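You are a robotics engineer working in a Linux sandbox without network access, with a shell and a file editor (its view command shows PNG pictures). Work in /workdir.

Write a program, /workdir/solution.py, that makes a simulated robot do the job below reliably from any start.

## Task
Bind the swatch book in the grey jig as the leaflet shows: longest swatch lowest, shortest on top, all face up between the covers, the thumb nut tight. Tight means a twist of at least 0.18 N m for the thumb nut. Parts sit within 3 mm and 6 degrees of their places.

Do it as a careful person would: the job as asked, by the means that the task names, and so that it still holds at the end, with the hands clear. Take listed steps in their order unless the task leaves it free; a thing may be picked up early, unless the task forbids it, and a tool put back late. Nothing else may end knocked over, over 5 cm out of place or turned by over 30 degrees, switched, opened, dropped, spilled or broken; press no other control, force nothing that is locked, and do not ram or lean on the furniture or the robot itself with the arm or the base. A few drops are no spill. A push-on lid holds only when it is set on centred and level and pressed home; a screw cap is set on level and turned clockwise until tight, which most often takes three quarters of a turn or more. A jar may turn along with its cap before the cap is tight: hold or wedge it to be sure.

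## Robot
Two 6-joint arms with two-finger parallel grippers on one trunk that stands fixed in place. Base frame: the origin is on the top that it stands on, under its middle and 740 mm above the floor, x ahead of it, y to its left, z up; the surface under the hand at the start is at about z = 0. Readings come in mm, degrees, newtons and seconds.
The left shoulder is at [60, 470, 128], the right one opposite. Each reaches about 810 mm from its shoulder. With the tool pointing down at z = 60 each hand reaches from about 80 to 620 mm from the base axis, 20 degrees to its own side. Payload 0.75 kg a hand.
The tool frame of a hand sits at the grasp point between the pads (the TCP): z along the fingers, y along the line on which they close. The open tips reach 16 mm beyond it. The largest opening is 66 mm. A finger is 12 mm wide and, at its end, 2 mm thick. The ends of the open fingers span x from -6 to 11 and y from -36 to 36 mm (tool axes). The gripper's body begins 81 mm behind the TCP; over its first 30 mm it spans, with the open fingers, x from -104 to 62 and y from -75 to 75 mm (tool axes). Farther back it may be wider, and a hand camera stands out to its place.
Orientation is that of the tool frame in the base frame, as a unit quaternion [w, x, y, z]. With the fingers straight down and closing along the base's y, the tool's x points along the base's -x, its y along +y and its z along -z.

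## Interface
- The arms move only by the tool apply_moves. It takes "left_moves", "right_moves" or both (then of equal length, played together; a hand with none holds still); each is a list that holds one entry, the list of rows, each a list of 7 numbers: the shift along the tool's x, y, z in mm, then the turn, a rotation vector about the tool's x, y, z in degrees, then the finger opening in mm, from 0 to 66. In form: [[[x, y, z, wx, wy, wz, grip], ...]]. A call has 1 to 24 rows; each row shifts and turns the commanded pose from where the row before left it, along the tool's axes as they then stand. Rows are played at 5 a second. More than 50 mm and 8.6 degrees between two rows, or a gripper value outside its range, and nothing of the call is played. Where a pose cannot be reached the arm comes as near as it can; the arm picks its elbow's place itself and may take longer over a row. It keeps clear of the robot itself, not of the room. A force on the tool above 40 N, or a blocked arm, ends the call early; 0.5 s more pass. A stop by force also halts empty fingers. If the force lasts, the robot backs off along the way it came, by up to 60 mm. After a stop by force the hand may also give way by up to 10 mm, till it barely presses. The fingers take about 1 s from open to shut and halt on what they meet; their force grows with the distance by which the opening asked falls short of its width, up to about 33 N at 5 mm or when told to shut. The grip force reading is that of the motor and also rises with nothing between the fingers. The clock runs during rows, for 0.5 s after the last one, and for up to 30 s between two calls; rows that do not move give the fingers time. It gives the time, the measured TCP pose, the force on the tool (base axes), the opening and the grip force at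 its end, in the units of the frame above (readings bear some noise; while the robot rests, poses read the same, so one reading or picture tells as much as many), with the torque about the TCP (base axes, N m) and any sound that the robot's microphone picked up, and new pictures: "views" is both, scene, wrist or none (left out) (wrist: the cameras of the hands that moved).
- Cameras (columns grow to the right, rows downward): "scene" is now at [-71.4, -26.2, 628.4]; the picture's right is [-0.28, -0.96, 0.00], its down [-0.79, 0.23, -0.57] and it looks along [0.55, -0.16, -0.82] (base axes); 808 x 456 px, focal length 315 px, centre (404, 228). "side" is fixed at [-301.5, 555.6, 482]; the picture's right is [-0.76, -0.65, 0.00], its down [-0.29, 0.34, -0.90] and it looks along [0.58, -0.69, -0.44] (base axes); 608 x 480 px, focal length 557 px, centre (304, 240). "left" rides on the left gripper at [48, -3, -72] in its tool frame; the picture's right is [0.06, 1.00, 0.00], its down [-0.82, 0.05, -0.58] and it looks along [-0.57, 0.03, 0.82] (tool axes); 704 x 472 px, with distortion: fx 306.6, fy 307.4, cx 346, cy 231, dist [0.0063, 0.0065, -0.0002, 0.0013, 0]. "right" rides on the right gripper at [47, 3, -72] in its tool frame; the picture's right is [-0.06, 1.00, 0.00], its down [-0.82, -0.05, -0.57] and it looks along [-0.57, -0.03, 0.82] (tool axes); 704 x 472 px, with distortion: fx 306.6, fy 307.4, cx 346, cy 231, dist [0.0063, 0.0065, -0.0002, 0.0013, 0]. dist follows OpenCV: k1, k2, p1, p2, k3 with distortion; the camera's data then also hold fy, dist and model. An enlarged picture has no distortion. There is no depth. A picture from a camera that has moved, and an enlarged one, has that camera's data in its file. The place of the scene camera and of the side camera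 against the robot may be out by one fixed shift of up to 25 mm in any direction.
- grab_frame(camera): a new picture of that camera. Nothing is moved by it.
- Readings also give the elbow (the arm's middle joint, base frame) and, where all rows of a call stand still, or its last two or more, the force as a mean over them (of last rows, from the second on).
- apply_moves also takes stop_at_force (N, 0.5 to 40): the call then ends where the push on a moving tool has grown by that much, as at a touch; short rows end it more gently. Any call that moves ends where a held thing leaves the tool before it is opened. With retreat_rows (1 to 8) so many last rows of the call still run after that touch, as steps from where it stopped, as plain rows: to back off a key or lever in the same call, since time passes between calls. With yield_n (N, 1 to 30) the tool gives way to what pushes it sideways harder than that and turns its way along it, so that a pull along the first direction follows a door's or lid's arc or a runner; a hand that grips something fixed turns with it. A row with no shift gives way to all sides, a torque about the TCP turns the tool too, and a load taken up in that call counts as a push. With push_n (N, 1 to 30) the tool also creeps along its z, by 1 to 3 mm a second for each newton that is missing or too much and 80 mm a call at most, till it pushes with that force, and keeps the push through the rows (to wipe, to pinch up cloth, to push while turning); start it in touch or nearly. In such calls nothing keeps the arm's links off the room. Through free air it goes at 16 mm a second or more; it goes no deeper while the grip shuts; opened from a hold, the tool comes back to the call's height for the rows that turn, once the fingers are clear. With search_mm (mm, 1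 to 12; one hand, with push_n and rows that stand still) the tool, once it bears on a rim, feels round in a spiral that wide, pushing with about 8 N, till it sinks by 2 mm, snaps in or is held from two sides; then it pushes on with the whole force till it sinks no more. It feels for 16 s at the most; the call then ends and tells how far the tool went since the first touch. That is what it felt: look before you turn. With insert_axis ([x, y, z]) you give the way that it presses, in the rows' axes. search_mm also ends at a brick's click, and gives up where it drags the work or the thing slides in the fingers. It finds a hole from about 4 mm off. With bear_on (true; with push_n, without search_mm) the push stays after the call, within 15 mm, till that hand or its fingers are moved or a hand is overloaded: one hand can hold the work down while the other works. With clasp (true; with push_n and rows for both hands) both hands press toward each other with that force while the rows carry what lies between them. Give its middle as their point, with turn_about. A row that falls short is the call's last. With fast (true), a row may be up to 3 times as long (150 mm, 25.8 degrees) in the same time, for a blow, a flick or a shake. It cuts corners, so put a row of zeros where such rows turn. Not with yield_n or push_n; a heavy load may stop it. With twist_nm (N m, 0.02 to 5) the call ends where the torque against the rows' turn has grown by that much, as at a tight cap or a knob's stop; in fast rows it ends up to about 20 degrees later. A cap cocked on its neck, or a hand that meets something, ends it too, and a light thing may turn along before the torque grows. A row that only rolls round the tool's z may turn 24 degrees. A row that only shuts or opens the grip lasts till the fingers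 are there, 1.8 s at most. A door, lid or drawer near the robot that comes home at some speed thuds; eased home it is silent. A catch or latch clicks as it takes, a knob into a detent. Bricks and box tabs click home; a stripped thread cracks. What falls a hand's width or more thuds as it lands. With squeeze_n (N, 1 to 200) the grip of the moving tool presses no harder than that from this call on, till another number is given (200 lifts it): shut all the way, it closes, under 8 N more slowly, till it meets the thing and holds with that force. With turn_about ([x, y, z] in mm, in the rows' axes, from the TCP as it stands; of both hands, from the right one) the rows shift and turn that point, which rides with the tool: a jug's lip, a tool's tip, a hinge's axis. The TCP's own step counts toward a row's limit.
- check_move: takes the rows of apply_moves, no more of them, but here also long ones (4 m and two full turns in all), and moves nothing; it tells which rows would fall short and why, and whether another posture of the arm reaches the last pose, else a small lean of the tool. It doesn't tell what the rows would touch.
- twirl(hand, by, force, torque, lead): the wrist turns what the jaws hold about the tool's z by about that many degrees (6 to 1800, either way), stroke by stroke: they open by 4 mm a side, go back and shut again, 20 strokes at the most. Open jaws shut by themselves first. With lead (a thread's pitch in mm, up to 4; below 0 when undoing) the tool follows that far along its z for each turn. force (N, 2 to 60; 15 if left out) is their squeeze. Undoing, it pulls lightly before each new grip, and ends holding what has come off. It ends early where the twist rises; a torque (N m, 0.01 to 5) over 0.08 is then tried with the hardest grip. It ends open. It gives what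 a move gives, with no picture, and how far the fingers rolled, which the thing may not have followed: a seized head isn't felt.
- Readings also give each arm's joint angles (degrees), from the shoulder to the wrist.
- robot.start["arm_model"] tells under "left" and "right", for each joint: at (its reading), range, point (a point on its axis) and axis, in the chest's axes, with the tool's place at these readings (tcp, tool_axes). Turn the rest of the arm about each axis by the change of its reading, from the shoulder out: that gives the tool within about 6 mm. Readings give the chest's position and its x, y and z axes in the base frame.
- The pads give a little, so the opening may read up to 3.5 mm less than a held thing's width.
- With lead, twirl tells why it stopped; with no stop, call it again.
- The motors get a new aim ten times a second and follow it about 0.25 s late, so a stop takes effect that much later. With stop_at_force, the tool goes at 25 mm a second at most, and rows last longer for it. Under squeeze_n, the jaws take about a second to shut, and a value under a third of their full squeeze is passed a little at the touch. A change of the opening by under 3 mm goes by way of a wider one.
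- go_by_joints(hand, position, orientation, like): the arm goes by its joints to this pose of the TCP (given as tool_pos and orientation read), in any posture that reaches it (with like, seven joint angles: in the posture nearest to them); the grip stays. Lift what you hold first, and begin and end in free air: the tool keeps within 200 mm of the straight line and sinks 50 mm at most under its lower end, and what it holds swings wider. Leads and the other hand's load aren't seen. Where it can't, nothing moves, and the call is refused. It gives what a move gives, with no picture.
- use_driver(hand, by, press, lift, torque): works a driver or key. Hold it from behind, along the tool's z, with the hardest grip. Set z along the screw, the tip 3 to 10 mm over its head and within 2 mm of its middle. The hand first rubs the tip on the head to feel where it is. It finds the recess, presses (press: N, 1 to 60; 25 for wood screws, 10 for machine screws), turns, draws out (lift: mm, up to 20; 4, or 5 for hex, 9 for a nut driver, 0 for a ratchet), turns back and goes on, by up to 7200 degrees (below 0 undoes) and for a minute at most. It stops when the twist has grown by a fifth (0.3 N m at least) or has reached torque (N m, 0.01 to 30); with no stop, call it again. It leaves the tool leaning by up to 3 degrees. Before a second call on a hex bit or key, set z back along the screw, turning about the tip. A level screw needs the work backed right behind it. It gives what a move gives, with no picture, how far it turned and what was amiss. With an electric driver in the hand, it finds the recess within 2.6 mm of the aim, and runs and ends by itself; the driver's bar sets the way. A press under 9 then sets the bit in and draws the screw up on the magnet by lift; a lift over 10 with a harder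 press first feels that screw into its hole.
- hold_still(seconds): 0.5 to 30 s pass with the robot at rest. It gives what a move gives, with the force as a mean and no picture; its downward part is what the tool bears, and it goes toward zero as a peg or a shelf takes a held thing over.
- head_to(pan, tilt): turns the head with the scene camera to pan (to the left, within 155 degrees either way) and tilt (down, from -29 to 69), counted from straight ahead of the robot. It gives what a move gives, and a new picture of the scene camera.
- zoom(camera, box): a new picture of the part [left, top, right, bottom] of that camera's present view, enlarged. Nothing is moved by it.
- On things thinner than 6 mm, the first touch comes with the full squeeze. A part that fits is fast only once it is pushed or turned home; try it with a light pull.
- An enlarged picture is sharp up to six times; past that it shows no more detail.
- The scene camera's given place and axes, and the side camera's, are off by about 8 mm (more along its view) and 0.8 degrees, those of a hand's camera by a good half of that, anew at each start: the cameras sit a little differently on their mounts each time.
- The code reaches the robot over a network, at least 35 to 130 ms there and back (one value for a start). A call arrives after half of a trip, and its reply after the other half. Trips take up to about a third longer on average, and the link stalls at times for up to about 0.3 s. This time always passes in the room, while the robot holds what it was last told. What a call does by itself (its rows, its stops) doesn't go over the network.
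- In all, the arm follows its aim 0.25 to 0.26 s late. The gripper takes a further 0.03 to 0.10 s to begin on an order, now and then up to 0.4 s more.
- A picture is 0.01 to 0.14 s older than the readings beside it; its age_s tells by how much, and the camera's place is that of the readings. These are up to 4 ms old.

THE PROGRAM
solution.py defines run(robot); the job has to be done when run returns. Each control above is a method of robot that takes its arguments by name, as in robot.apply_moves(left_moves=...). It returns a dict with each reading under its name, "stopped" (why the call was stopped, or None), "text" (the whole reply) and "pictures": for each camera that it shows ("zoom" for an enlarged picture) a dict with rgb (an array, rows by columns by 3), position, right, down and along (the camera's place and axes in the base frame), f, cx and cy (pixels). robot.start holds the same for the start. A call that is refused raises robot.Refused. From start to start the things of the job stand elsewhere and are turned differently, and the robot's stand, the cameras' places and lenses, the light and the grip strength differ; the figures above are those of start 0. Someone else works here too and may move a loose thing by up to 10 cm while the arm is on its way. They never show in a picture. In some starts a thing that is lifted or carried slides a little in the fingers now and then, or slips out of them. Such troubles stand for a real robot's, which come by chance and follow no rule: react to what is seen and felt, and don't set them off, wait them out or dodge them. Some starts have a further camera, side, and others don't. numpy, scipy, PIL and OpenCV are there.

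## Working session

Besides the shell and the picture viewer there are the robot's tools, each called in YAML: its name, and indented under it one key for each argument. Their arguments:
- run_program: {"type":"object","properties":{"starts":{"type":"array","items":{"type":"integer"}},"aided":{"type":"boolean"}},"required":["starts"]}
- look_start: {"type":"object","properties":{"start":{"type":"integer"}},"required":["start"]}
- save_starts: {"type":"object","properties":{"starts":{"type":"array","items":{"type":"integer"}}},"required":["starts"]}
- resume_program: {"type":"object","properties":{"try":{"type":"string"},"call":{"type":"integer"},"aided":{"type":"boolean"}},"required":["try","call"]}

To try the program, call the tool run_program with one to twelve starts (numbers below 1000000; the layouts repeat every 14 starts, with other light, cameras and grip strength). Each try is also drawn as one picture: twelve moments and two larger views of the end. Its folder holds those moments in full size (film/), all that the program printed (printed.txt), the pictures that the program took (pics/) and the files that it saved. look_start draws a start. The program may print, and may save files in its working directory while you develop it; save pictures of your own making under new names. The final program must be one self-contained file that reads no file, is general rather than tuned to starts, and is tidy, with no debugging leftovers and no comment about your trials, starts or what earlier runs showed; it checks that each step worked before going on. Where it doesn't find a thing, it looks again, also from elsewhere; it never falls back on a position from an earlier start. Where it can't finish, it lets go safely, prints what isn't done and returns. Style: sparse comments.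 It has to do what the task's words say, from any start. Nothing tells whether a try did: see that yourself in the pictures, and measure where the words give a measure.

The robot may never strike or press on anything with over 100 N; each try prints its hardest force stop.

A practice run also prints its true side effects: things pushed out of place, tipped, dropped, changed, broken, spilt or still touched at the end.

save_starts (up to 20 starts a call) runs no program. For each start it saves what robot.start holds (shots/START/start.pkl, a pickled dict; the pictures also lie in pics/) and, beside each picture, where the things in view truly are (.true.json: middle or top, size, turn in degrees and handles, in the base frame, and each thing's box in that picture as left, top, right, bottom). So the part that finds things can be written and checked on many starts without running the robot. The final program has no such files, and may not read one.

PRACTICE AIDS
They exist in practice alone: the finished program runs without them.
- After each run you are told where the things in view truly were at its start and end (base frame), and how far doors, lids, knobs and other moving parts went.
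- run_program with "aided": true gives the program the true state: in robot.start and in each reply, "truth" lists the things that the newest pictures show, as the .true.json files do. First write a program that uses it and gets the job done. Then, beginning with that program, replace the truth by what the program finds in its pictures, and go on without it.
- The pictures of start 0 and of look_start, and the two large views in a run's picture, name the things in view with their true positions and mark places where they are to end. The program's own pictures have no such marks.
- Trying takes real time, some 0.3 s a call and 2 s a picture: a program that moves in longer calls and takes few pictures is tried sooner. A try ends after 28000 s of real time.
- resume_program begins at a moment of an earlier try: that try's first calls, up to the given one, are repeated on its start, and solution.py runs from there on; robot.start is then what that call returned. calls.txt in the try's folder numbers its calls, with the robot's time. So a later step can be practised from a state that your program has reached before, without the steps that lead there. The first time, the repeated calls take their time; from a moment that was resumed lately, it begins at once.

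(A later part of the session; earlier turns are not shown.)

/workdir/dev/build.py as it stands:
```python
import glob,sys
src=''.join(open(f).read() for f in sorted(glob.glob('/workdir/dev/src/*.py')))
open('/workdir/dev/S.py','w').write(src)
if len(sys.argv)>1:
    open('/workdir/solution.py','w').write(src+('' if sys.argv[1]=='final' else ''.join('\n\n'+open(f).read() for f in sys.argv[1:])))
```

```bash
cd /workdir; cat dev/src/g_job.py; cat dev/h.py
```

```text
class Binder:
    CRUISE = 105
    AIMS = [(0, 0), (0, 0), (0, 2), (0, -2), (2, 0), (-2, 0)]
    VANTAGES = [(0, 0, 52), (-110, 0, 48), (90, 0, 56)]
    LOOKOUTS = [(0, 0, 0), (15, 0, 25), (-15, 10, -10)]

    def __init__(self, robot):
        self.robot = robot
        self.hands = [Hand(robot, 'left'), Hand(robot, 'right')]
        self.jig = self.plan = self.cards = self.nut = self.fitter = None
        self.camera_lift = self.surveys = 0
        self.post = np.zeros(2)
        self.height = RAIL_TOP

    def survey(self):
        """Maps the table from the head, each time with the head and the arms placed differently."""
        forward, pan, tilt = self.VANTAGES[self.surveys % len(self.VANTAGES)]
        self.surveys += 1
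        for hand in self.hands:
            hand.park(forward)
        scene = Shot(self.robot.head_to(pan=pan, tilt=tilt)['pictures']['scene'])
        shots = []
        for xs in ((40, 370), (300, 660)):
            for ys in ((-640, 30), (-30, 640)):
                uv = scene.pixels(np.eye(4), block(xs, ys, [RAIL_TOP]))
                box = np.r_[np.maximum(uv.min(0), 0), np.minimum(uv.max(0), scene.rgb.shape[1::-1])]
                shots.append(Shot(self.robot.zoom(camera='scene', box=[int(v) for v in box])['pictures']['zoom']))
        if self.jig is None:
            fit = Plan(shots).find_jig()
            if fit is None:
                raise Trouble('the jig is not to be seen')
            self.jig, self.camera_lift = shift(*fit.pose[:2, 3], 0, yaw_of(fit.pose)), -fit.pose[2, 3]
        for shot in shots:
            shot.pose[2, 3] += self.camera_lift
        self.plan = Plan(shots)
        self.cards = [(length, pose) for length, pose in self.plan.find_cards() if not over(self.jig, pose)]
        if self.height > RAIL_TOP:
            self.cards += [(length, pose) for length, pose in Plan(shots, self.height).find_cards()
                           if over(self.jig, pose) and norm((pose - self.jig)[:2, 3]) > 12]
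        if self.nut is None:
            self.nut = next(iter(self.plan.find_nuts()), None)

    def prepare(self):
        for hand in self.hands:
            hand.calibrate()
        self.jig = None
        self.survey()
        for hand in self.hands:
            self.call_on(hand)
            hand.jig = self.jig
            hand.travel(hand.within_reach(self.jig @ shift(-120, 0, 130) @ DOWN))
            hand.see_jig([20, 20, 10, 2.5, 2.5, 3])
            hand.offset = shift(*(hand.jig[:3, 3] - self.jig[:3, 3]))
            hand.pitch = next((pitch for pitch, least in ((0, 42), (10, 42), (20, 28))
                               if self.ease_at_jig(hand, CARDS[1], pitch) > least), None)

    def call_on(self, hand):
        for other in self.hands:
            if other is not hand:
                other.park()

    def nearest(self):
        return max(self.hands, key=lambda hand: hand.side * self.jig[1, 3])

    def whereabouts(self, part, missed):
        """The likeliest place of a part on the map, leaving places where it was missed for last."""
        if part is BACK:
            places = self.plan.find_back_cover()
        elif part is NUT:
            places = [pose for pose in self.plan.find_nuts() if self.nut is None or norm((pose - self.nut)[:2, 3]) < 300]
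        else:
            places = [pose for length, pose in sorted(self.cards, key=lambda card: abs(card[0] - part.length))
                      if abs(length - part.length) < 18]
        if not places:
            raise Trouble('the %s is not to be seen' % part.name)
        return min(places, key=lambda pose: sum(norm((pose - miss)[:2, 3]) < 15 for miss in missed))

    def facing(self, hand, part, pose):
        """The nut is round: the hand takes it so that its body points away from the back of the table."""
        if part is not NUT:
            return pose
        return shift(*pose[:3, 3], hand.side * np.interp(pose[0, 3], [250, 420], [-60, 70]))

    def tool_at(self, hand, part, pose, pitch, slide=0):
        return self.facing(hand, part, hand.offset @ pose) @ part.grasp(pitch, slide)

    def ease_at(self, hand, tool):
        return hand.ease(tool, shift(z=80) @ tool)

    def ease_at_jig(self, hand, part, pitch):
        return hand.ease(*(hand.jig @ shift(z=z) @ part.grasp(pitch) for z in (RAIL_TOP, POST_TOP + 25)))

    def way_for(self, part, pose, failed):
        """The hand to take a part with, its pitch and its slide, and whether it can fit the part held that way."""
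        ways = []
        for way in product(self.hands, (0, 10, 20, 30, -15), part.slides):
            hand, pitch, slide = way
            tool = self.tool_at(hand, part, pose, pitch, slide)
            ease = self.ease_at(hand, tool)
            direct = hand.pitch is not None and 0 <= pitch <= 20 and not slide and ease > 24
            onward = self.ease_at_jig(hand, part, pitch) if direct else 0
            direct, ease = onward > 24, min(ease, onward) if onward > 24 else ease
            merit = 100 * direct + min(ease, 42) + 0.05 * ease - 0.5 * abs(pitch) - 0.15 * abs(slide)
            if ease:
                ways.append((merit - 60 * failed.count(way) - 200 * fouls(hand.offset @ self.jig, tool), way, direct, tool))
        for _, way, direct, tool in sorted(ways, key=lambda way: -way[0]):
            self.call_on(way[0])
            if not way[0].meets_itself(tool):
                return way, direct
        raise Trouble('the %s is out of reach' % part.name)

    def look_for(self, hand, part, place, looks):
        """The part's pose as the hand's camera shows it, from another side on each new look."""
        guess = self.facing(hand, part, hand.offset @ place)
        hand.travel(hand.within_reach(levelled(guess) @ shift(*self.LOOKOUTS[looks % len(self.LOOKOUTS)]) @ part.lookout))
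        fit = hand.see(part, guess, [18, 18, 5 if part is NUT else 10, 2.5, 2.5, 4], wider=[22, 22, 18, 10, 8, 6])
        if part is NUT:
            return fit.pose
        if not part.is_whole_in(fit):
            raise Trouble('this is not the %s' % part.name)
        return hand.align(fit.pose, levelled(fit.pose)) if tilt_of(fit.pose) < 4 else fit.pose

    def set_aside(self, hand):
        """Lays the held part on the bare table where the hand nearer the jig can take it. Returns that place."""
        part, taker = hand.part, self.nearest()
        with suppress(Trouble):
            hand.see_held([2, 2, 2, 2, 3, 1.5])
        hand.check_hold()
        for spot in self.plan.bare_spots(part)[:600]:
            tool = self.facing(hand, part, hand.offset @ spot) @ inv(hand.held)
            if min(self.ease_at(hand, tool), self.ease_at(taker, self.tool_at(taker, part, spot, taker.pitch))) > 35:
                break
        else:
            raise Trouble('there is no room to lay the %s down' % part.name)
        hand.travel(shift(z=70) @ tool)
        hand.goto(shift(z=20) @ tool, within=4)
        hand.sink(shift(z=0 if part is NUT else 1.5) @ tool, within=3, press=7)
        hand.let_go()
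        hand.rise(self.CRUISE)
        return spot

    def carrying(self, hand, x, y, bottom):
        """The tool's pose that holds the part level with its underside at this height."""
        return hand.jig @ shift(x, y, bottom + hand.part.thickness) @ inv(hand.held)

    def carried(self, hand):
        """Where the middle of the underside of the held part's hole is, in the jig's frame."""
        return act(inv(hand.jig) @ hand.pose @ hand.held, [0, 0, -hand.part.thickness])

    def threaded(self, hand):
        *aside, bottom = self.carried(hand)
        if hand.part is NUT:
            return norm(aside - self.post) < 3.5 and bottom < POST_TOP - 3
        return norm(aside - self.post) < 7 and bottom < (WALL_TOP - 3 if hand.part is BACK else POST_TOP - 2.5)

    def bring_down(self, hand, place, bottom, **options):
        hole = act(hand.held, [0, 0, -hand.part.thickness])
        return hand.sink(self.carrying(hand, *place, bottom), hole, **options)

    def nudge(self, hand, forward):
        hand.move(shift(*forward * hand.jig[:3, 0]) @ hand.pose, step=8, learn=False)

    def see_post(self, hand, shot):
        fit = locate(shot, hand.jig @ shift(*self.post / 2, POST_TOP), tip_shape, [2.5, 2, 0, 0, 0, 0],
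                     gaps=(1.5, 1, 0.7, 0.5), count=400)
        x, y = (inv(hand.jig) @ fit.pose)[:2, 3]
        if fit.support() > 0.7 and fit.outline.seen.mean() > 0.45 and -4.5 < x < 3.5 and abs(y) < 3:
            self.post = np.array([x, y])

    def sight(self, hand, part, pitch, back=0):
        """Measures the jig and the post with the empty hand in the very pose in which it will hold the part over them:
        the part hides both, and the arm's errors repeat. Returns the picture."""
        perch = shift(-back, 0, POST_TOP + 10 + part.thickness) @ part.grasp(pitch)
        hand.lean = hand.jig_lean
        hand.rise(self.CRUISE - 10)
        for _ in range(3):
            hand.travel(hand.jig @ perch, within=3)
            shot = hand.see_jig([6, 6, 6, 1.5, 1.5, 1.5])
            if hand.miss(hand.jig @ perch) < 6:
                break
        self.see_post(hand, shot)
        return shot

    def hover(self, hand, place):
        """Measures the part in the fingers and holds it level, just over its place."""
        hand.lean = hand.jig_lean
        for _ in range(3):
            hand.travel(self.carrying(hand, *place, POST_TOP + 18), within=4)
            self.fitter = hand
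            hand.see_held([3, 1, 2, 2, 3, 1])
            if hand.miss(self.carrying(hand, *place, POST_TOP + 18)) < 5:
                break
        self.bring_down(hand, place, POST_TOP + 4, within=0.6)

    def put_in(self, hand):
        """Brings the held part down over the post's tip, or the back cover between the walls."""
        part = hand.part
        for aim in self.AIMS:
            place = np.add((-2.5, 0) if part is BACK else self.post, aim)
            self.hover(hand, place)
            for bottom in {BACK: [WALL_TOP - 9], NUT: [POST_TOP - 7]}.get(part, [POST_TOP - 3, POST_TOP - 8]):
                self.bring_down(hand, place, bottom, within=3, press=5 if part is NUT else 8)
                if hand.see_held([1, 0.5, 2.5, 1, 4, 1]) > 2:  # a card that meets the tip swivels in the fingers
                    break
            if part is NUT and not self.threaded(hand):
                hand.feel()
                hand.see_held([1, 0.5, 2.5, 1, 4, 1])
            if self.threaded(hand):
                return
            hand.goto(shift(z=12) @ hand.pose, within=6)
        raise Trouble('the %s does not go in' % part.name)

    def lower(self, hand):
        """Takes the held card down between the walls until the fingertips almost touch the pile, and lets go."""
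        card = hand.part
        for back in (1.5, 3) if card is BACK else (0.3, 1.5, -0.3, 2.5):
            overhang = -act(inv(hand.held), TIPS)[:, 2].min() - card.thickness
            floor = self.height + (2 if card is BACK else np.clip(overhang + 1, 1.5, 3 if card is FRONT else 5))
            self.bring_down(hand, [-back, 0], floor, within=1.5, press=7)
            with suppress(Trouble):  # the card's head may lie in deep shadow
                hand.see_held([1, 0.5, 2.5, 1, 4, 1])
            if self.carried(hand)[2] < min(floor + 3, WALL_TOP - 0.5):
                break
            hand.move(self.carrying(hand, -back, 0, self.carried(hand)[2] + 4), step=8, learn=False)
        if card is BACK:  # its tail only drops behind the rail's end stop once its head is at the wall
            self.nudge(hand, 4 - self.carried(hand)[0])
        hand.let_go()

    def inspect(self, hand, card):
        """The card's pose in the jig, or None if it is not there."""
        for back in (0, 45):
            shot = self.sight(hand, card, hand.pitch, back)
            with suppress(Trouble):
                fit = hand.see(card, hand.jig @ shift(z=self.height + card.thickness), [1.5, 1.5, 3, 1, 2, 1.5], shot,
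                               wider=[7, 7, 18, 5, 9, 12])
                pose = inv(hand.jig) @ fit.pose
                return pose if pose[2, 3] - card.thickness > self.height - 2.3 else None
        return None

    def settle(self, hand, card):
        """Lowers the card onto the pile and takes it again until it lies flat and square. False if it is not there."""
        for tries in range(4):
            if hand.part:
                self.lower(hand)
            pose = self.inspect(hand, card)
            if pose is None:
                return False
            gap, aside = pose[2, 3] - card.thickness - self.height, act(pose, [-60, 0, 0])[1]
            rides = card is BACK and untwist(pose)[4] > 0.3 + 0.3 * tries
            if max(norm(pose[:2, 3]), abs(aside)) < 2.4 + 0.4 * tries and gap < 2 and tilt_of(pose) < 2 and not rides:
                self.height += card.thickness + 0.17
                return True
            hand.seize(card, hand.jig @ pose, hand.pitch)
            if self.threaded(hand):
                hand.move(self.carrying(hand, -0.3, 0, min(self.carried(hand)[2] + 10, POST_TOP - 8)), step=8)
            else:
                hand.rise(self.CRUISE + 10)
                self.put_in(hand)
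        raise Trouble('the %s does not lie square' % card.name)

    def see_book(self, hand):
        """The poses in the jig of the whole pile and, were it turned like the front cover, of the pile again."""
        hand.rise(self.CRUISE)
        hand.travel(hand.within_reach(hand.jig @ shift(-135, 0, 125) @ DOWN))
        shot = hand.see_jig([4, 4, 4, 1, 1, 1])
        book = locate(shot, hand.jig, book_shape, [2.5, 0.7, 0.7, 0, 0, 2.5], gaps=(3, 2, 1.4, 1), rate=crispness)
        if book.support() < 0.4:
            raise Trouble('the book does not show in the jig')
        shot.hide(book.pose @ shift(z=TOPS[-1] + NUT.thickness), NUT.solid)
        cover = FRONT.find(shot, book.pose @ shift(z=TOPS[-1]), [1, 1, 1.5, 0.5, 1, 25])
        if cover.support(SIDES, TAIL_END) < 0.6:
            raise Trouble('the front cover does not show on the book')
        return inv(hand.jig) @ book.pose, inv(hand.jig) @ cover.pose @ shift(z=-TOPS[-1])

    def pinch(self, hand, book, x, z):
        """Takes the pile by its sides with the fingertips at this place, and pushes it home along the jig's middle."""
        grasp = shift(x, 0, z) @ twist([0, 0, 0, 0, -hand.pitch, 0]) @ DOWN @ shift(*-TIPS.mean(0))
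        hand.goto(hand.jig @ book @ shift(z=TOPS[-1] + 12 - z) @ grasp, within=3)
        with suppress(Trouble):
            hand.see_jig([4, 4, 4, 0.4, 0.4, 0.4])
        if hand.sink(hand.jig @ book @ grasp, TIPS.mean(0), within=1.5, press=7):
            hand.set_grip(0)
            hand.move(hand.jig @ shift(3, 0, book[2, 3]) @ grasp, step=8, learn=False)
            along, _, height = act(inv(hand.jig) @ hand.pose, TIPS.mean(0))
            hand.sink(hand.jig @ shift(along - x, 0, height - z) @ grasp, TIPS.mean(0), within=0.7)
            hand.let_go()
        hand.rise(self.CRUISE)

    def square_up(self, loose):
        """Lines the pile up with the jig. Returns whether the front cover had to be turned by itself."""
        hand, turned = self.nearest(), False
        self.call_on(hand)
        for squeezes in range(6):
            book, cover = self.see_book(hand)
            off = max(1 - book[0, 3], *np.abs(act(book, [[0, 0, 0], [-80, 0, 0]])[:, 1]))
            if abs(yaw_of(inv(book) @ cover)) > 3.5:
                self.pinch(hand, cover, -45, TOPS[-2] + 1)
                turned = True
            elif squeezes and off < 1.1 + 0.25 * squeezes:
                return turned
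            else:
                self.pinch(hand, book, -100, RAIL_TOP + 2)
                if loose:  # the fingers bear at their tips, so the upper cards need a squeeze of their own
                    self.pinch(hand, np.eye(4), -52, TOPS[5])
        raise Trouble('the book does not lie square in the jig')

    def take_hold(self, hand, nut, spare):
        """Lets the nut go, turns the hand back to within so much of its stop and grips anew. Returns the nut's pose."""
        hand.part = None
        hand.set_grip(46)
        grasp, pads = shift(*nut[:3, 3], yaw_of(hand.pose @ DOWN)) @ NUT.grasp(), (0, 0, 10)
        if hand.pose[2, 3] < grasp[2, 3] - 3:
            hand.goto(shift(z=8) @ grasp)
        hand.roll(spare - hand.roll_left(-1))
        nut = hand.see(NUT, shift(*nut[:3, 3], yaw_of(hand.pose @ DOWN)), [2, 2, 3], wider=[6, 6, 6]).pose
        grasp = nut @ NUT.grasp()
        for _ in range(3):
            if hand.miss(grasp) > 3.5 or hand.pose[2, 3] < grasp[2, 3] - 2:
                hand.goto(shift(z=8) @ grasp)
            hand.sink(grasp, pads, within=1.2)
            if norm((act(hand.pose, pads) - act(grasp, pads))[:2]) < 1.6 and hand.pose[2, 3] > grasp[2, 3] - 2:
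                break
        hand.set_grip(0)
        if not hand.holds(NUT):
            raise Trouble('the fingers missed the thumb nut')
        return nut

    def screw(self, hand):
        """Runs the nut down stroke by stroke and tightens it till the twist has twice stopped the hand.
        False if the nut is not on the post."""
        def resists(angle, step, twist_nm):
            return not hand.roll(angle, step, twist_nm=twist_nm) and 'torque' in hand.reply['stopped']

        if hand.part:
            nut = hand.pose @ hand.held
            resists(min(hand.roll_left(1), 90), 14, 0.1)
        else:
            nut = hand.jig @ shift(*self.post, self.height + 3 + NUT.thickness)
            hand.travel(nut @ shift(z=30) @ NUT.grasp())
            try:
                nut = hand.see(NUT, nut, [5, 5, 5]).pose
            except Trouble:
                return False
        levels, seats, stops, home = [0.28, 0.28, 0.26, 0.24, 0.22, 0.21], 0, 0, None
        for _ in range(20):
            nut = self.take_hold(hand, nut, 35 if seats else 0)
            along, _, top = (inv(hand.jig) @ nut)[:3, 3]
            home = along if home is None else home
            if along < home - 2.5:  # the strokes have walked the book out of the jig
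                self.nudge(hand, home - along)
                nut = shift(*(home - along) * hand.jig[:3, 0]) @ nut
            if seats < (1 if top - NUT.thickness < self.height + 3 else 3):
                seats = seats + 1 if resists(hand.roll_left(1), 14, 0.1) else 0
                continue
            stops += resists(60, 3, levels.pop(0))
            if stops == 2 or not levels:
                break
        hand.let_go()
        hand.rise(self.CRUISE + 15)
        if not stops:
            raise Trouble('the thumb nut does not get tight')
        return True

    def recover(self):
        """Frees the hands after a mishap. Returns the place where a held part was laid down, if any."""
        place = None
        for hand in self.hands:
            with suppress(Trouble):
                if hand.part and hand.holds(hand.part) and not self.threaded(hand):
                    hand.rise(self.CRUISE)
                    place, self.fitter = self.set_aside(hand), None
            hand.let_go()
            with suppress(Trouble):
                hand.rise(self.CRUISE)
        return place

    def add(self, part):
        """Finds a part and fits it, starting afresh after whatever goes wrong."""
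        self.fitter, place, missed, failed, stale = None, None, [], [], False
        for _ in range(10):
            try:
                if self.fitter is None:
                    if place is None:
                        if stale:
                            self.survey()
                        place = self.whereabouts(part, missed)
                    missed.append(place)
                    (hand, pitch, slide), direct = self.way_for(part, place, failed)
                    if direct:
                        self.sight(hand, part, pitch)
                    pose = self.look_for(hand, part, place, len(missed) - 1)
                    missed.pop()
                    failed.append((hand, pitch, slide))
                    hand.seize(part, pose, pitch, slide)
                    failed.pop()
                    hand.rise(self.CRUISE)
                    if not direct:
                        place = self.set_aside(hand)
                        continue
                    self.put_in(hand)
                if self.screw(self.fitter) if part is NUT else self.settle(self.fitter, part):
                    return
                self.fitter = None
                raise Trouble('the %s is not in the jig' % part.name)
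            except Trouble as trouble:
                print('Trying again:', trouble)
                place, stale = self.recover(), True
        raise Trouble('the %s could not be fitted' % part.name)

    def finish(self):
        """Tightening twists the book; turning its front cover back can in turn ease the nut."""
        for _ in range(3):
            if not self.square_up(False):
                return
            self.screw(self.nearest())
        raise Trouble('the front cover turns along with the nut')

    def persist(self, step, *arguments):
        for left in (2, 1, 0):
            try:
                return step(*arguments)
            except Trouble as trouble:
                if not left:
                    raise
                print('Trying again:', trouble)
                self.recover()


def run(robot):
    binder = Binder(robot)
    undone = CARDS + [NUT]
    try:
        binder.persist(binder.prepare)
        while undone:
            if undone[0] is NUT:
                binder.persist(binder.square_up, True)
            binder.add(undone[0])
            undone.pop(0)
        binder.persist(binder.finish)
        print('The swatch book is bound.')
    except (Trouble, robot.Refused) as trouble:
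        print('Not done: %s. Still to be fitted: %s.' % (trouble, ', '.join(part.name for part in undone) or 'nothing'))
    try:
        binder.recover()
        for hand in binder.hands:
            hand.park()
    except (Trouble, robot.Refused) as trouble:
        print('Could not withdraw:', trouble)
import re, pickle, sys, time, traceback
np.set_printoptions(precision=1, suppress=True, linewidth=200)
LOG, SHOTS, FITS, JOINTS, STATES = [], [], [], [], {}
def log(*a): LOG.append(' '.join(str(x) for x in a))
_print = print
PRINTS = [0]
def print(*a):
    _print(*a); log('PRINT', *a); PRINTS[0] += 1
    if PRINTS[0] == 7: raise RuntimeError('too many')
def caller():
    f, names = sys._getframe(2), []
    while f and len(names) < 2:
        if f.f_code.co_name not in ('locate', 'find', 'sink', 'bring_down', 'see', '<listcomp>', 'wrapped', '<genexpr>'): names.append(f.f_code.co_name)
        f = f.f_back
    return '/'.join(names[::-1])
_fit = Fit.__init__
BINDER = []
def fit_init(self, shot, guess, shape, spread, start=None):
    _fit(self, shot, guess, shape, spread, start)
    if not hasattr(shot, 'index'):
        shot.index = len(SHOTS)
        SHOTS.append(cv2.imencode('.png', shot.rgb.clip(0, 255).astype(np.uint8), [cv2.IMWRITE_PNG_COMPRESSION, 1])[1])
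    what = getattr(getattr(shape, '__self__', None), 'name', shape.__name__)
    meta = dict(pose=shot.pose.copy(), f=shot.f, centre=shot.centre, dist=shot.dist, clear=np.packbits(shot.clear), size=shot.clear.shape)
    FITS.append((caller(), what, shot.index, meta, guess, spread, self.pose))
    if 'find_' not in caller(): log('  #%d' % (len(FITS) - 1), caller(), what, untwist(self.pose), 'd', untwist(inv(guess) @ self.pose), 'sup', [round(float(self.support(p)), 2) for p in np.unique(self.outline.parts)])
Fit.__init__ = fit_init
CALLS = [0]
class Counting:
    def __init__(self, robot): self._r = robot
    def __getattr__(self, name):
        v = getattr(self._r, name)
        if not callable(v) or name == 'Refused': return v
        def wrapped(**k):
            CALLS[0] += 1
            if CALLS[0] > 1500: raise RuntimeError('too long')
            r = v(**k)
            if 'push_n' in k or 'stop_at_force' in k: log('  FEEL', [l for l in r['text'].split('\n') if not re.match(r'(left|right|chest|head|t:)', l)])
            if k.get('twist_nm'): log('  TWIST', k['twist_nm'], [r[n + '_moment'] for n in ('left', 'right') if n + '_moves' in k])
            if r.get('stopped'): log('  STOPPED', name, r['stopped'])
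            if name == 'check_move':
                if 'every row' not in r['text']: log('  CHECK', r['text'][:150])
            elif name not in ('apply_moves', 'grab_frame', 'zoom', 'head_to'): log('  ', name, k, r['text'][-300:].replace('\n', ' | '))
            elif 'sound' in r['text'] or 'heard' in r['text']: log('  SOUND', [l for l in r['text'].split('\n') if 'sound' in l or 'heard' in l])
            return r
        return wrapped
_move = Arm.move
def move(self, *targets, **k):
    q0, aim0, sag0 = self.q.copy(), self.aim.copy(), self.sag.copy()
    ok = _move(self, *targets, **k)
    JOINTS.append((self.name, caller(), self.part is not None, q0, aim0, sag0, self.joints_for(targets[-1], margin=-9), self.aim.copy(), self.q.copy(), self.reply['t'], self.reply[self.name + '_wrist_force']))
    if k.get('step', 35) < 20 or not ok:
        extra = ''
        if self.part is not None: extra = 'part %s' % untwist(inv(self.jig) @ self.pose @ self.held)
        log('    mv', caller(), 'miss', (self.pose[:3, 3] - targets[-1][:3, 3]), 'F', self.reply[self.name + '_wrist_force'], 'w', self.width, extra)
    return ok
Arm.move = move
_sink = Arm.sink
def sink(self, target, point=(0, 0, 0), **k):
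    steps, play = [], self.play
    def rec(rows, **o):
        r = play(rows, **o); steps.append(act(self.pose, point) - act(target, point)); return r
    self.play = rec
    steps.append(act(self.pose, point) - act(target, point))
    try: ok = _sink(self, target, point, **k)
    finally: del self.play
    log('    sink', caller(), ok, ' '.join('%.1f,%.1f,%.1f' % tuple(e) for e in steps), 'rot', untwist(self.pose @ inv(target))[3:], 'F', self.reply[self.name + '_wrist_force'], 'elbow %.0f' % self.q[2])
    return ok
Arm.sink = sink
def traced(cls, name):
    inner = getattr(cls, name)
    def wrapped(self, *a, **k):
        log('%s %s call %d t %.0f' % (name, [getattr(x, 'name', '') for x in (self, *a) if hasattr(x, 'name')], CALLS[0], max(h.reply['t'] for h in BINDER[0].hands)))
        if name in ('add', 'screw', 'finish', 'square_up'):
            STATES[CALLS[0]] = pickle.dumps(({n: v for n, v in vars(self).items() if n not in ('robot', 'hands', 'plan', 'fitter')},
                                             [{n: getattr(v, 'name', v) if n == 'part' else v for n, v in vars(h).items() if n not in ('robot', 'reply', 'lens')} for h in self.hands]))
        try: r = inner(self, *a, **k)
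        except Trouble as t:
            log('TROUBLE in', name, t); raise
        if name == 'inspect' and r is not None: log('   IN JIG', untwist(r), 'want z', self.height + a[1].thickness, 'post', self.post)
        if name == 'see_book': log('   BOOK', untwist(r[0]), 'cover', untwist(r[1]))
        if name == 'take_hold': log('   NUT', untwist(inv(a[0].jig) @ r)[:3], 'in tool', (inv(a[0].pose) @ r)[:3, 3], 'w', a[0].width, 'ff', a[0].reply[a[0].name + '_finger_force'])
        if name == 'sight': log('   POST', self.post, 'jig', untwist(a[0].jig))
        if name == 'put_in': log('   PUT', untwist(inv(a[0].jig) @ a[0].pose @ a[0].held), 'post', self.post)
        if name == 'set_aside': log('   SPOT', untwist(r))
        if name == 'way_for': log('   way', r[0][0].name, r[0][1:], r[1])
        return r
    setattr(cls, name, wrapped)
for n in ('survey', 'add', 'way_for', 'set_aside', 'sight', 'put_in', 'hover', 'lower', 'inspect', 'screw', 'recover', 'finish', 'square_up', 'pinch', 'see_book', 'take_hold'):
    if hasattr(Binder, n): traced(Binder, n)
traced(Hand, 'seize')
_init = Binder.__init__
def init(self, robot): _init(self, robot); BINDER[:] = [self]
Binder.__init__ = init
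_run = run
def run(robot):
    t0 = time.time()
    try: (globals().get('experiment') or _run)(Counting(robot))
    except Exception:
        log(traceback.format_exc()); print(traceback.format_exc()[-200:])
    finally:
        log('END real %.0f calls %d' % (time.time() - t0, CALLS[0]))
        open('log.txt', 'w').write('\n'.join(LOG)); pickle.dump((SHOTS, FITS), open('rec.pkl', 'wb')); pickle.dump((JOINTS, STATES), open('more.pkl', 'wb'))

def restore(robot, blob):
    mine, hands = pickle.loads(blob)
    b = Binder.__new__(Binder); vars(b).update(mine); b.robot, b.plan, b.hands, b.fitter = robot, None, [], None
    for v in hands:
        h = Hand.__new__(Hand); vars(h).update(v); h.robot = robot; h.reply = {'t': 0}; h.lens = Shot(dict(rgb=np.zeros((472, 704, 3)), f=306.6, cx=346, cy=231, right=[1, 0, 0], down=[0, 1, 0], along=[0, 0, 1], position=[0, 0, 0]))
        h.part = {p.name: p for p in CARDS + [NUT]}.get(h.part); b.hands.append(h)
    BINDER[:] = [b]
    return b
```

```bash
cd /workdir; for s in 1 2 10; do echo "=== $s"; n=$(grep -n "^finish" runs/032_start$s/log.txt | head -1 | cut -d: -f1); tail -n +$n runs/032_start$s/log.txt | cut -c1-230 | head -45; done
```

```text
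=== 1
finish [] call 590 t 909
square_up [] call 590 t 909
see_book ['right'] call 590 t 909
  #189 see_book/see_jig jig_shape [378.8  -3.4   0.8   0.1  -0.3   0.5] d [ 1.3  0.3  1.   0.1 -0.4  0.3] sup [0.99, 0.85]
  #190 see_book/see_jig jig_shape [378.8  -3.4   0.8   0.1  -0.4   0.5] d [ 1.3  0.3  1.1  0.1 -0.4  0.3] sup [0.99, 0.85]
  #191 square_up/see_book book_shape [379.7  -5.8   0.3   0.    0.   -3. ] d [ 1.6 -1.6  0.4  0.   0.  -3.3] sup [0.63, 0.74]
  #192 see_book/match front cover [379.3  -4.8  63.1   0.1   0.4   0.6] d [-0.4  1.  -0.9  0.   0.4  3.7] sup [1.0, 1.0, 0.0]
  #193 see_book/match front cover [379.3  -4.8  63.1   0.    0.2   0.8] d [-0.4  1.  -0.9  0.   0.2  3.8] sup [1.0, 1.0, 0.0]
  #194 square_up/see_book front cover [379.3  -4.8  63.2   0.    0.6   0.5] d [-0.4  1.  -0.8  0.   0.6  3.6] sup [1.0, 1.0, 0.0]
   BOOK [ 1.6 -1.6  0.4  0.   0.  -3.3] cover [ 0.8 -0.5 -0.5  0.1  0.4  0.4]
pinch ['right'] call 597 t 923
  #195 pinch/see_jig jig_shape [377.4  -4.1  -0.5  -0.    0.4   0.2] d [-0.7  0.2 -0.5 -0.   0.4 -0. ] sup [1.0, 0.82]
  #196 pinch/see_jig jig_shape [377.4  -4.1  -0.5  -0.    0.4   0.2] d [-0.7  0.2 -0.5 -0.   0.4 -0. ] sup [1.0, 0.82]
    sink square_up/pinch True 0.8,-0.6,15.5 0.0,1.1,8.7 0.0,0.5,4.4 -0.2,0.1,0.8 rot [ 0.1 -0.2 -0.1] F [-0.2, -0.4, 1.9] elbow 53
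    mv square_up/pinch miss [-2.3 -0.4 -1.7] F [-1.5, -1.9, 2.8] w 53.3 
    sink square_up/pinch True 0.0,-0.5,-0.0 rot [-0.5  0.3 -0. ] F [-1.5, -1.9, 2.8] elbow 52
see_book ['right'] call 607 t 942
  #197 see_book/see_jig jig_shape [379.1  -4.1   0.7   0.1  -0.3   0.2] d [ 1.1 -0.1  1.   0.1 -0.3 -0. ] sup [0.99, 0.83]
  #198 see_book/see_jig jig_shape [373.   -4.2   0.1   0.1  -0.2   0.2] d [-5.  -0.1  0.4  0.1 -0.2 -0. ] sup [0.93, 0.64]
  #199 square_up/see_book book_shape [379.9  -6.5   0.4   0.    0.   -3.4] d [ 1.5 -2.3  0.5  0.   0.  -3.6] sup [0.67, 0.7]
  #200 see_book/match front cover [379.7  -4.2  63.1   0.    0.2   0.8] d [-0.4  2.2 -1.   0.   0.2  4.2] sup [0.94, 1.0, 0.0]
  #201 see_book/match front cover [379.6  -4.2  63.1   0.1   0.1   0.9] d [-0.4  2.2 -1.   0.1  0.1  4.3] sup [1.0, 1.0, 0.0]
  #202 square_up/see_book front cover [379.6  -4.2  63.4  -0.    0.9   0.4] d [-0.4  2.2 -0.7 -0.   0.9  3.8] sup [0.98, 1.0, 0.0]
   BOOK [ 1.5 -2.3  0.5  0.   0.  -3.6] cover [ 0.1 -0.  -0.2 -0.   0.9  0.2]
pinch ['right'] call 609 t 944
  #203 pinch/see_jig jig_shape [377.4  -4.4  -0.8  -0.1   0.4   0.2] d [-1.  -0.2 -0.7 -0.1  0.4  0. ] sup [1.0, 0.82]
  #204 pinch/see_jig jig_shape [377.4  -4.4  -0.8  -0.1   0.4   0.2] d [-1.  -0.2 -0.7 -0.1  0.4  0. ] sup [1.0, 0.82]
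    sink square_up/pinch False -0.2,0.2,16.0 1.7,0.6,12.5 0.7,0.1,9.0 0.7,-1.1,9.1 rot [ 0.1 -0.3 -0.2] F [0.0, 1.8, -1.6] elbow 51
see_book ['right'] call 616 t 958
  #205 see_book/see_jig jig_shape [379.3  -4.3   0.8   0.1  -0.3   0.2] d [ 1.3 -0.1  1.3  0.1 -0.3 -0. ] sup [0.99, 0.82]
  #206 see_book/see_jig jig_shape [379.3  -4.3   0.8   0.1  -0.3   0.2] d [ 1.3 -0.1  1.3  0.1 -0.3 -0. ] sup [0.99, 0.82]
  #207 square_up/see_book book_shape [380.3  -6.2  -0.1   0.    0.   -3.2] d [ 1.4 -1.9 -0.1  0.   0.  -3.4] sup [0.68, 0.68]
  #208 see_book/match front cover [379.7  -4.6  63.2  -0.1   0.7   0.6] d [-0.7  1.6 -0.4 -0.1  0.7  3.8] sup [0.98, 1.0, 0.0]
  #209 see_book/match front cover [379.7  -4.6  63.   -0.    0.2   0.9] d [-0.8  1.6 -0.6 -0.   0.2  4.1] sup [1.0, 1.0, 0.0]
  #210 square_up/see_book front cover [379.7  -4.6  63.2  -0.1   0.9   0.5] d [-0.7  1.6 -0.4 -0.1  0.9  3.7] sup [0.98, 1.0, 0.0]
   BOOK [ 1.4 -1.9 -0.1  0.   0.  -3.4] cover [ 0.  -0.4 -0.5 -0.1  0.7  0.4]
pinch ['right'] call 618 t 961
  #211 pinch/see_jig jig_shape [377.3  -4.2  -0.6  -0.2   0.4   0.2] d [-1.6  0.1 -0.6 -0.2  0.4 -0.1] sup [1.0, 0.82]
  #212 pinch/see_jig jig_shape [377.2  -4.2  -0.6  -0.2   0.4   0.2] d [-1.7  0.1 -0.6 -0.2  0.4 -0.1] sup [1.0, 0.82]
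    sink square_up/pinch True -0.5,2.0,15.2 0.5,1.7,9.3 0.9,-1.6,3.3 -0.4,-1.1,-0.0 rot [-0.5  0.3  0.6] F [-0.9, -1.2, 2.0] elbow 52
    mv square_up/pinch miss [-3.  -0.4 -1.2] F [2.5, 6.0, -0.3] w 53.3 
    sink square_up/pinch True 1.2,-0.5,-0.1 1.3,-0.6,-0.2 1.3,-0.5,0.9 1.3,-0.5,0.9 rot [-0.2  0.8  0.5] F [1.7, 1.0, -2.4] elbow 52
see_book ['right'] call 630 t 981
  #213 see_book/see_jig jig_shape [378.3  -5.   -0.4  -0.1  -0.3  -0.1] d [ 0.1 -1.6  0.1 -0.1 -0.3 -0.3] sup [0.85, 0.85]
  #214 see_book/see_jig jig_shape [378.3  -5.   -0.4  -0.1  -0.3  -0.1] d [ 0.  -1.6  0.1 -0.1 -0.3 -0.3] sup [0.85, 0.85]
=== 2
finish [] call 713 t 1099
square_up [] call 713 t 1099
see_book ['left'] call 713 t 1099
  #210 see_book/see_jig jig_shape [380.3  62.    3.4   0.6  -0.2  -0.4] d [ 1.7  2.4  0.8  0.6 -0.2  0.2] sup [1.0, 0.83]
  #211 see_book/see_jig jig_shape [380.4  62.    3.4   0.6  -0.2  -0.4] d [ 1.8  2.5  0.8  0.6 -0.2  0.2] sup [1.0, 0.83]
  #212 square_up/see_book book_shape [380.7  57.9   2.9   0.    0.   -4.4] d [ 0.6 -2.6 -0.1  0.   0.  -3.8] sup [0.54, 0.57]
  #213 see_book/match front cover [380.8  60.1  66.1   0.   -0.1  -0.8] d [-0.   2.3 -0.4  0.  -0.1  3.6] sup [1.0, 1.0, 0.0]
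  #214 see_book/match front cover [380.8  60.1  66.1  -0.   -0.1  -0.8] d [-0.   2.3 -0.4 -0.  -0.1  3.6] sup [1.0, 1.0, 0.0]
  #215 square_up/see_book front cover [380.8  60.1  66.1   0.   -0.1  -0.8] d [-0.   2.3 -0.4  0.  -0.1  3.6] sup [1.0, 1.0, 0.0]
   BOOK [ 0.6 -2.6 -0.1  0.   0.  -3.8] cover [ 0.9 -0.3 -0.5  0.  -0.1 -0.2]
pinch ['left'] call 715 t 1102
  #216 pinch/see_jig jig_shape [380.2  59.4   1.9  -0.2  -0.1  -0.3] d [ 0.1 -1.  -1.  -0.2 -0.1  0.3] sup [1.0, 0.85]
  #217 pinch/see_jig jig_shape [380.2  59.4   1.9  -0.2  -0.1  -0.3] d [ 0.1 -1.  -1.1 -0.2 -0.1  0.3] sup [1.0, 0.85]
    sink square_up/pinch True 0.1,1.8,54.3 1.0,-0.3,46.4 0.6,0.5,37.1 -0.4,-0.1,28.6 1.0,0.0,20.0 0.2,-0.3,11.8 0.1,-0.1,5.5 -0.3,0.7,1.8 -0.0,0.5,-1.1 rot [-0.   0.4 -0.3] F [2.3, -1.3, 2.3] elbow 84
    mv square_up/pinch miss [-1.9 -0.6 -1.1] F [-2.8, 4.2, -1.0] w 53.4 
    sink square_up/pinch True 0.6,-0.6,-0.6 0.4,-0.9,-0.5 0.4,-1.0,-0.5 0.4,-1.1,-0.5 rot [ 0.1  0.3 -0.4] F [-2.1, 1.5, 0.2] elbow 83
see_book ['left'] call 732 t 1127
  #218 see_book/see_jig jig_shape [383.1  59.5  -0.2  -0.1  -0.4  -0.6] d [ 2.6 -0.2 -2.  -0.1 -0.4 -0. ] sup [0.96, 0.72]
  #219 see_book/see_jig jig_shape [384.2  59.5  -0.5  -0.1  -0.3  -0.6] d [ 3.7 -0.2 -2.3 -0.1 -0.3 -0. ] sup [0.92, 0.7]
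  #220 square_up/see_book book_shape [380.2  61.1  -0.6  -0.   -0.    3.3] d [-4.5 -1.2  0.9  0.   0.   3.9] sup [0.44, 0.49]
  #221 see_book/match front cover [378.7  56.3  53.9   0.2  -1.5   3.7] d [-0.6 -2.5 -8.1  0.2 -1.5  0.4] sup [0.96, 0.17, 0.0]
  #222 see_book/match front cover [378.5  56.3  53.9   0.3  -1.4   3.8] d [-0.8 -2.5 -8.1  0.2 -1.4  0.5] sup [0.96, 0.0, 0.2]
  #223 square_up/see_book front cover [378.5  56.3  53.8   0.2  -1.5   3.7] d [-0.8 -2.5 -8.2  0.2 -1.5  0.4] sup [0.96, 0.17, 0.0]
   BOOK [-4.5 -1.2  0.9  0.   0.   3.9] cover [-3.2 -3.4 -7.2  0.3 -1.5  4.3]
pinch ['left'] call 734 t 1129
  #224 pinch/see_jig jig_shape [383.1  60.8  -2.2  -0.3   0.3  -0.1] d [-1.6 -1.5 -0.6 -0.3  0.3  0.5] sup [0.77, 0.4]
  #225 pinch/see_jig jig_shape [387.9  58.4 -11.   -0.4  -0.6   0.2] d [ 3.5 -3.7 -9.3 -0.4 -0.6  0.8] sup [0.9, 0.52]
    sink square_up/pinch True -7.0,-7.2,59.6 -2.1,-3.2,51.3 1.0,-1.0,42.6 -0.3,-0.3,33.8 -0.4,-0.5,24.4 0.3,-0.3,15.9 -0.0,0.3,7.9 0.1,0.3,3.7 0.5,-0.4,1.2 0.4,-0.1,1.0 rot [ 2.1 -1.1 -3. ] F [-0.4, -0.1, 2.0] elbow 81
    mv square_up/pinch miss [-10.   -7.5   5.7] F [-1.0, -7.7, 4.6] w 53.1 
    sink square_up/pinch True 14.6,-7.3,-12.5 12.9,-1.9,-12.6 12.2,-1.8,-11.9 11.3,-1.3,-11.1 rot [-1.6  4.5 -2.6] F [7.7, -9.4, -2.0] elbow 85
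see_book ['left'] call 753 t 1157
  #226 see_book/see_jig jig_shape [395.9  68.3 -16.1   0.2  -0.1  -0.4] d [ 0.5  0.9 -1.9  0.2 -0.1  0.1] sup [0.13, 0.21]
  #227 see_book/see_jig jig_shape [397.5  54.  -10.2  -0.6  -1.2  -0.1] d [  2.5 -18.    5.8  -0.6  -1.2   0.5] sup [0.38, 0.26]
TROUBLE in see_book the left camera does not show the jig
TROUBLE in square_up the left camera does not show the jig
TROUBLE in finish the left camera does not show the jig
PRINT Trying again: the left camera does not show the jig
recover [] call 756 t 1159
finish [] call 756 t 1159
square_up [] call 756 t 1159
see_book ['left'] call 756 t 1159
  #228 see_book/see_jig jig_shape [395.2  68.1 -16.    0.2   0.   -0.6] d [-0.3  0.7 -1.7  0.2  0.  -0. ] sup [0.15, 0.18]
  #229 see_book/see_jig jig_shape [397.5  52.5 -11.2   2.3  -0.2  -0.2] d [  2.6 -19.7   5.    2.3  -0.1   0.4] sup [0.18, 0.43]
TROUBLE in see_book the left camera does not show the jig
TROUBLE in square_up the left camera does not show the jig
=== 10
finish [] call 696 t 1070
square_up [] call 696 t 1070
see_book ['right'] call 696 t 1070
  #208 see_book/see_jig jig_shape [377.7 -55.3   1.3  -0.3  -0.5   0. ] d [ 0.7 -1.   0.5 -0.3 -0.5 -0.2] sup [1.0, 0.85]
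  #209 see_book/see_jig jig_shape [377.7 -55.3   1.4  -0.3  -0.5   0. ] d [ 0.7 -1.   0.6 -0.3 -0.5 -0.2] sup [1.0, 0.85]
  #210 square_up/see_book book_shape [377.4 -53.3  -0.9  -0.   -0.   -1.8] d [-1.   0.3 -1.5 -0.  -0.  -2.1] sup [0.78, 0.72]
  #211 see_book/match front cover [376.7 -53.1  62.7  -0.2  -0.1  -1.8] d [-0.3  0.1  0.6 -0.2 -0.1  0.1] sup [1.0, 1.0, 0.0]
  #212 see_book/match front cover [376.7 -53.1  62.7  -0.2  -0.   -1.8] d [-0.2  0.1  0.7 -0.2 -0.   0.1] sup [1.0, 1.0, 0.0]
  #213 square_up/see_book front cover [376.9 -53.1  62.7  -0.1  -0.2  -1.8] d [-0.1  0.1  0.7 -0.1 -0.2  0. ] sup [0.98, 0.83, 0.0]
   BOOK [-1.   0.3 -1.5 -0.  -0.  -2.1] cover [-1.2  0.2 -0.9 -0.2 -0.1 -2. ]
pinch ['right'] call 699 t 1080
  #214 pinch/see_jig jig_shape [377.4 -54.3  -0.8  -0.1  -0.4  -0.2] d [-1.1 -0.7 -1.4 -0.1 -0.4 -0.4] sup [0.97, 0.52]
  #215 pinch/see_jig jig_shape [377.2 -54.3  -0.8  -0.1  -0.4  -0.2] d [-1.2 -0.7 -1.4 -0.1 -0.4 -0.4] sup [0.98, 0.5]
    sink square_up/pinch True -0.6,1.0,51.8 0.3,0.2,43.6 0.9,0.4,36.0 -0.2,-0.6,26.8 0.1,-0.6,18.0 -0.7,0.4,8.3 -0.2,-0.1,4.7 0.2,0.4,1.5 -0.0,-0.7,-0.2 rot [-0.2  0.5  2.6] F [-0.4, 0.8, 1.2] elbow 84
    mv square_up/pinch miss [-6.   2.3  0.9] F [-1.9, 0.7, 7.8] w 53.7 
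    sink square_up/pinch True 11.5,2.7,-4.1 10.6,-0.7,-4.1 9.3,-1.4,-3.8 9.2,-1.3,-3.5 rot [0.7 4.  1.9] F [5.4, 5.6, 0.4] elbow 84
see_book ['right'] call 716 t 1106
  #216 see_book/see_jig jig_shape [386.1 -52.2  -0.4  -0.5  -1.2   0.4] d [ 4.1 -0.1 -0.  -0.5 -1.2  0.1] sup [0.28, 0.4]
  #217 see_book/see_jig jig_shape [379.4 -54.9  -7.4  -0.9  -2.1  -1.4] d [-2.7 -3.  -6.5 -0.9 -2.1 -1.7] sup [0.95, 0.52]
  #218 square_up/see_book book_shape [409.  -39.9  -7.8   0.   -0.    4.1] d [-0.8 -0.6 -0.3  0.  -0.   3.8] sup [0.26, 0.3]
TROUBLE in see_book the book does not show in the jig
TROUBLE in square_up the book does not show in the jig
TROUBLE in finish the book does not show in the jig
PRINT Trying again: the book does not show in the jig
recover [] call 718 t 1108
finish [] call 718 t 1108
square_up [] call 718 t 1108
see_book ['right'] call 718 t 1108
  #219 see_book/see_jig jig_shape [409.4 -41.   -8.2   0.2  -0.1  -0. ] d [-0.3 -1.8 -0.8  0.1 -0.  -0.3] sup [0.17, 0.17]
  #220 see_book/see_jig jig_shape [408.6 -41.8  -5.   -0.2  -0.9   1.1] d [-1.8 -2.6  2.  -0.2 -0.9  0.8] sup [0.19, 0.27]
TROUBLE in see_book the right camera does not show the jig
TROUBLE in square_up the right camera does not show the jig
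TROUBLE in finish the right camera does not show the jig
PRINT Trying again: the right camera does not show the jig
recover [] call 720 t 1112
finish [] call 720 t 1112
square_up [] call 720 t 1112
see_book ['right'] call 720 t 1112
  #221 see_book/see_jig jig_shape [410.8 -40.6  -8.4   0.2  -0.2   0.1] d [ 1.4 -1.2 -1.1  0.2 -0.1 -0.1] sup [0.17, 0.21]
  #222 see_book/see_jig jig_shape [405.7 -41.7  -3.2  -0.   -0.7   0.7] d [-5.5 -2.8  3.8 -0.  -0.7  0.5] sup [0.14, 0.23]
TROUBLE in see_book the right camera does not show the jig
TROUBLE in square_up the right camera does not show the jig
TROUBLE in finish the right camera does not show the jig
PRINT Not done: the right camera does not show the jig. Still to be fitted: nothing.
recover [] call 722 t 1115
```

```bash
cd /workdir; cat dev/dbg.py dev/v.py dev/mk.py; ls dev
```

```text
import sys,pickle,json,glob,os,time; sys.path.insert(0,'/workdir/dev')
from S import *
np.set_printoptions(precision=2,suppress=True,linewidth=200)
def tool_of(r,n):
    w,x,y,z=r[n+'_orientation']; return frame(Rotation.from_quat([x,y,z,w]).as_matrix(),r[n+'_tool_pos'])
def overlay(fits,sc=1,crop=None,label=''):
    fits=fits if isinstance(fits,(list,tuple)) else [fits]
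    sh=fits[0].shot; im=sh.rgb.copy(); im[sh.clear==0]=im[sh.clear==0]*.7+[0,0,50]
    im=cv2.resize(im.clip(0,255).astype(np.uint8),None,fx=sc,fy=sc,interpolation=cv2.INTER_CUBIC)
    for f in fits:
        for u,h in zip(sh.pixels(f.pose,f.outline.points),f.hits):
            if np.abs(u).max()<4000: cv2.circle(im,tuple(int(round(((x+.5)*sc-.5)*16)) for x in u),16,(0,255,0) if h else (255,0,0),-1,cv2.LINE_AA,4)
    if crop: im=im[int(crop[1]*sc):int(crop[3]*sc),int(crop[0]*sc):int(crop[2]*sc)].copy()
    cv2.putText(im,label,(4,16),0,.55,(255,0,255),2)
    return im
def sheet(ims,cols,out='/workdir/pics/m.png',width=1560):
    h=max(i.shape[0] for i in ims); w=max(i.shape[1] for i in ims); rows=-(-len(ims)//cols)
    W=np.zeros((rows*h,cols*w,3),np.uint8)
    for k,i in enumerate(ims): W[k//cols*h:k//cols*h+i.shape[0],k%cols*w:k%cols*w+i.shape[1]]=i
    if W.shape[1]>width: W=cv2.resize(W,None,fx=width/W.shape[1],fy=width/W.shape[1],interpolation=cv2.INTER_AREA)
    cv2.imwrite(out,W[...,::-1])
def starts(): return sorted(map(int,os.listdir('/workdir/shots')))
def start(s): return pickle.load(open(f'/workdir/shots/{s}/start.pkl','rb'))
def truth(s):
    T={}
    for f in glob.glob(f'/workdir/shots/{s}/pics/*.true.json'):
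        j=json.load(open(f)); j=j if isinstance(j,list) else j.get('things',j)
        for t in j: T.setdefault(t['name'],t)
    return T
def recs(run):
    out=[]
    for tag,rgb,v,poses in pickle.load(open(f'/workdir/runs/{run}/rec.pkl','rb')):
        sh=Shot.__new__(Shot); vars(sh).update(v); sh.foreign=None; sh.rgb=rgb.astype(np.float32); out.append((tag,sh,poses))
    return out
def raw(sh,label='',crop=None,sc=1):
    im=sh.rgb.astype(np.uint8)
    if crop: im=im[crop[1]:crop[3],crop[0]:crop[2]]
    im=cv2.resize(im,None,fx=sc,fy=sc,interpolation=cv2.INTER_CUBIC).copy(); cv2.putText(im,label,(4,16),0,.55,(255,0,255),2); return im

def rundir(run): return sorted(glob.glob(f'/workdir/runs/{run}*'))[0] if not os.path.isdir(f'/workdir/runs/{run}') else f'/workdir/runs/{run}'
class Rec:
    def __init__(self,run): self.shots,self.fits=pickle.load(open(rundir(run)+'/rec.pkl','rb'))
    def shot(self,i):
        tag,what,k,m,guess,spread,pose=self.fits[i]
        sh=Shot.__new__(Shot); sh.rgb=cv2.imdecode(self.shots[k],1).astype(np.float32); vars(sh).update(m); sh.foreign=None; sh.clear=np.unpackbits(m['clear'])[:m['size'][0]*m['size'][1]].reshape(m['size']); return sh
    def shape(self,i):
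        w=self.fits[i][1]
        return {p.name:p.shape for p in CARDS+[NUT]}.get(w) or globals().get(w) or finger_shape(66)
    def show(self,i,sc=1,crop=None):
        tag,what,k,m,guess,spread,pose=self.fits[i]
        f=Fit(self.shot(i),pose,self.shape(i),[0]*6); return overlay(f,sc,crop,f'{i} {tag} {what}')
from dbg import *
r=Rec(sys.argv[1]); ims=[r.show(int(i)) for i in sys.argv[2:]]; sheet(ims,2 if len(ims)<=4 else 3)
"""mk.py RUN CALL exp.py : solution.py = core + harness + state + experiment"""
import sys,pickle,subprocess,base64,zlib
sys.path.insert(0,'/workdir/dev')
subprocess.run(['python3','/workdir/dev/build.py'])
from dbg import rundir
_,S=pickle.load(open(rundir(sys.argv[1])+'/more.pkl','rb'))
call=int(sys.argv[2])
if call not in S: print(sorted(S)); sys.exit(1)
open('/tmp/state.py','w').write("import base64,zlib\nBLOB=zlib.decompress(base64.b64decode(%r))\n"%base64.b64encode(zlib.compress(S[call])))
subprocess.run(['python3','/workdir/dev/build.py','/workdir/dev/h.py','/tmp/state.py',sys.argv[3]])
S.py
ba0.py
base0.py
build.py
dbg.py
e1.py
e10.py
e11.py
e12.py
e13.py
e14.py
e2.py
e3.py
e4.py
e5.py
e6.py
e7.py
e8.py
e9.py
ed.py
fing.py
h.py
kin0.py
mk.py
mont.py
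src
src_028
src_029
t1.py
t10.py
t11.py
t12.py
t13.py
t14.py
t15.py
t16.py
t17.py
t18.py
t19.py
t2.py
t20.py
t21.py
t22.py
t23.py
t24.py
t25.py
t26.py
t27.py
t28.py
t29.py
t3.py
t30.py
t31.py
t32.py
t33.py
t34.py
t35.py
t36.py
t37.py
t38.py
t4.py
t5.py
t6.py
t7.py
t8.py
t9.py
v.py
vis0.py
z.py
```

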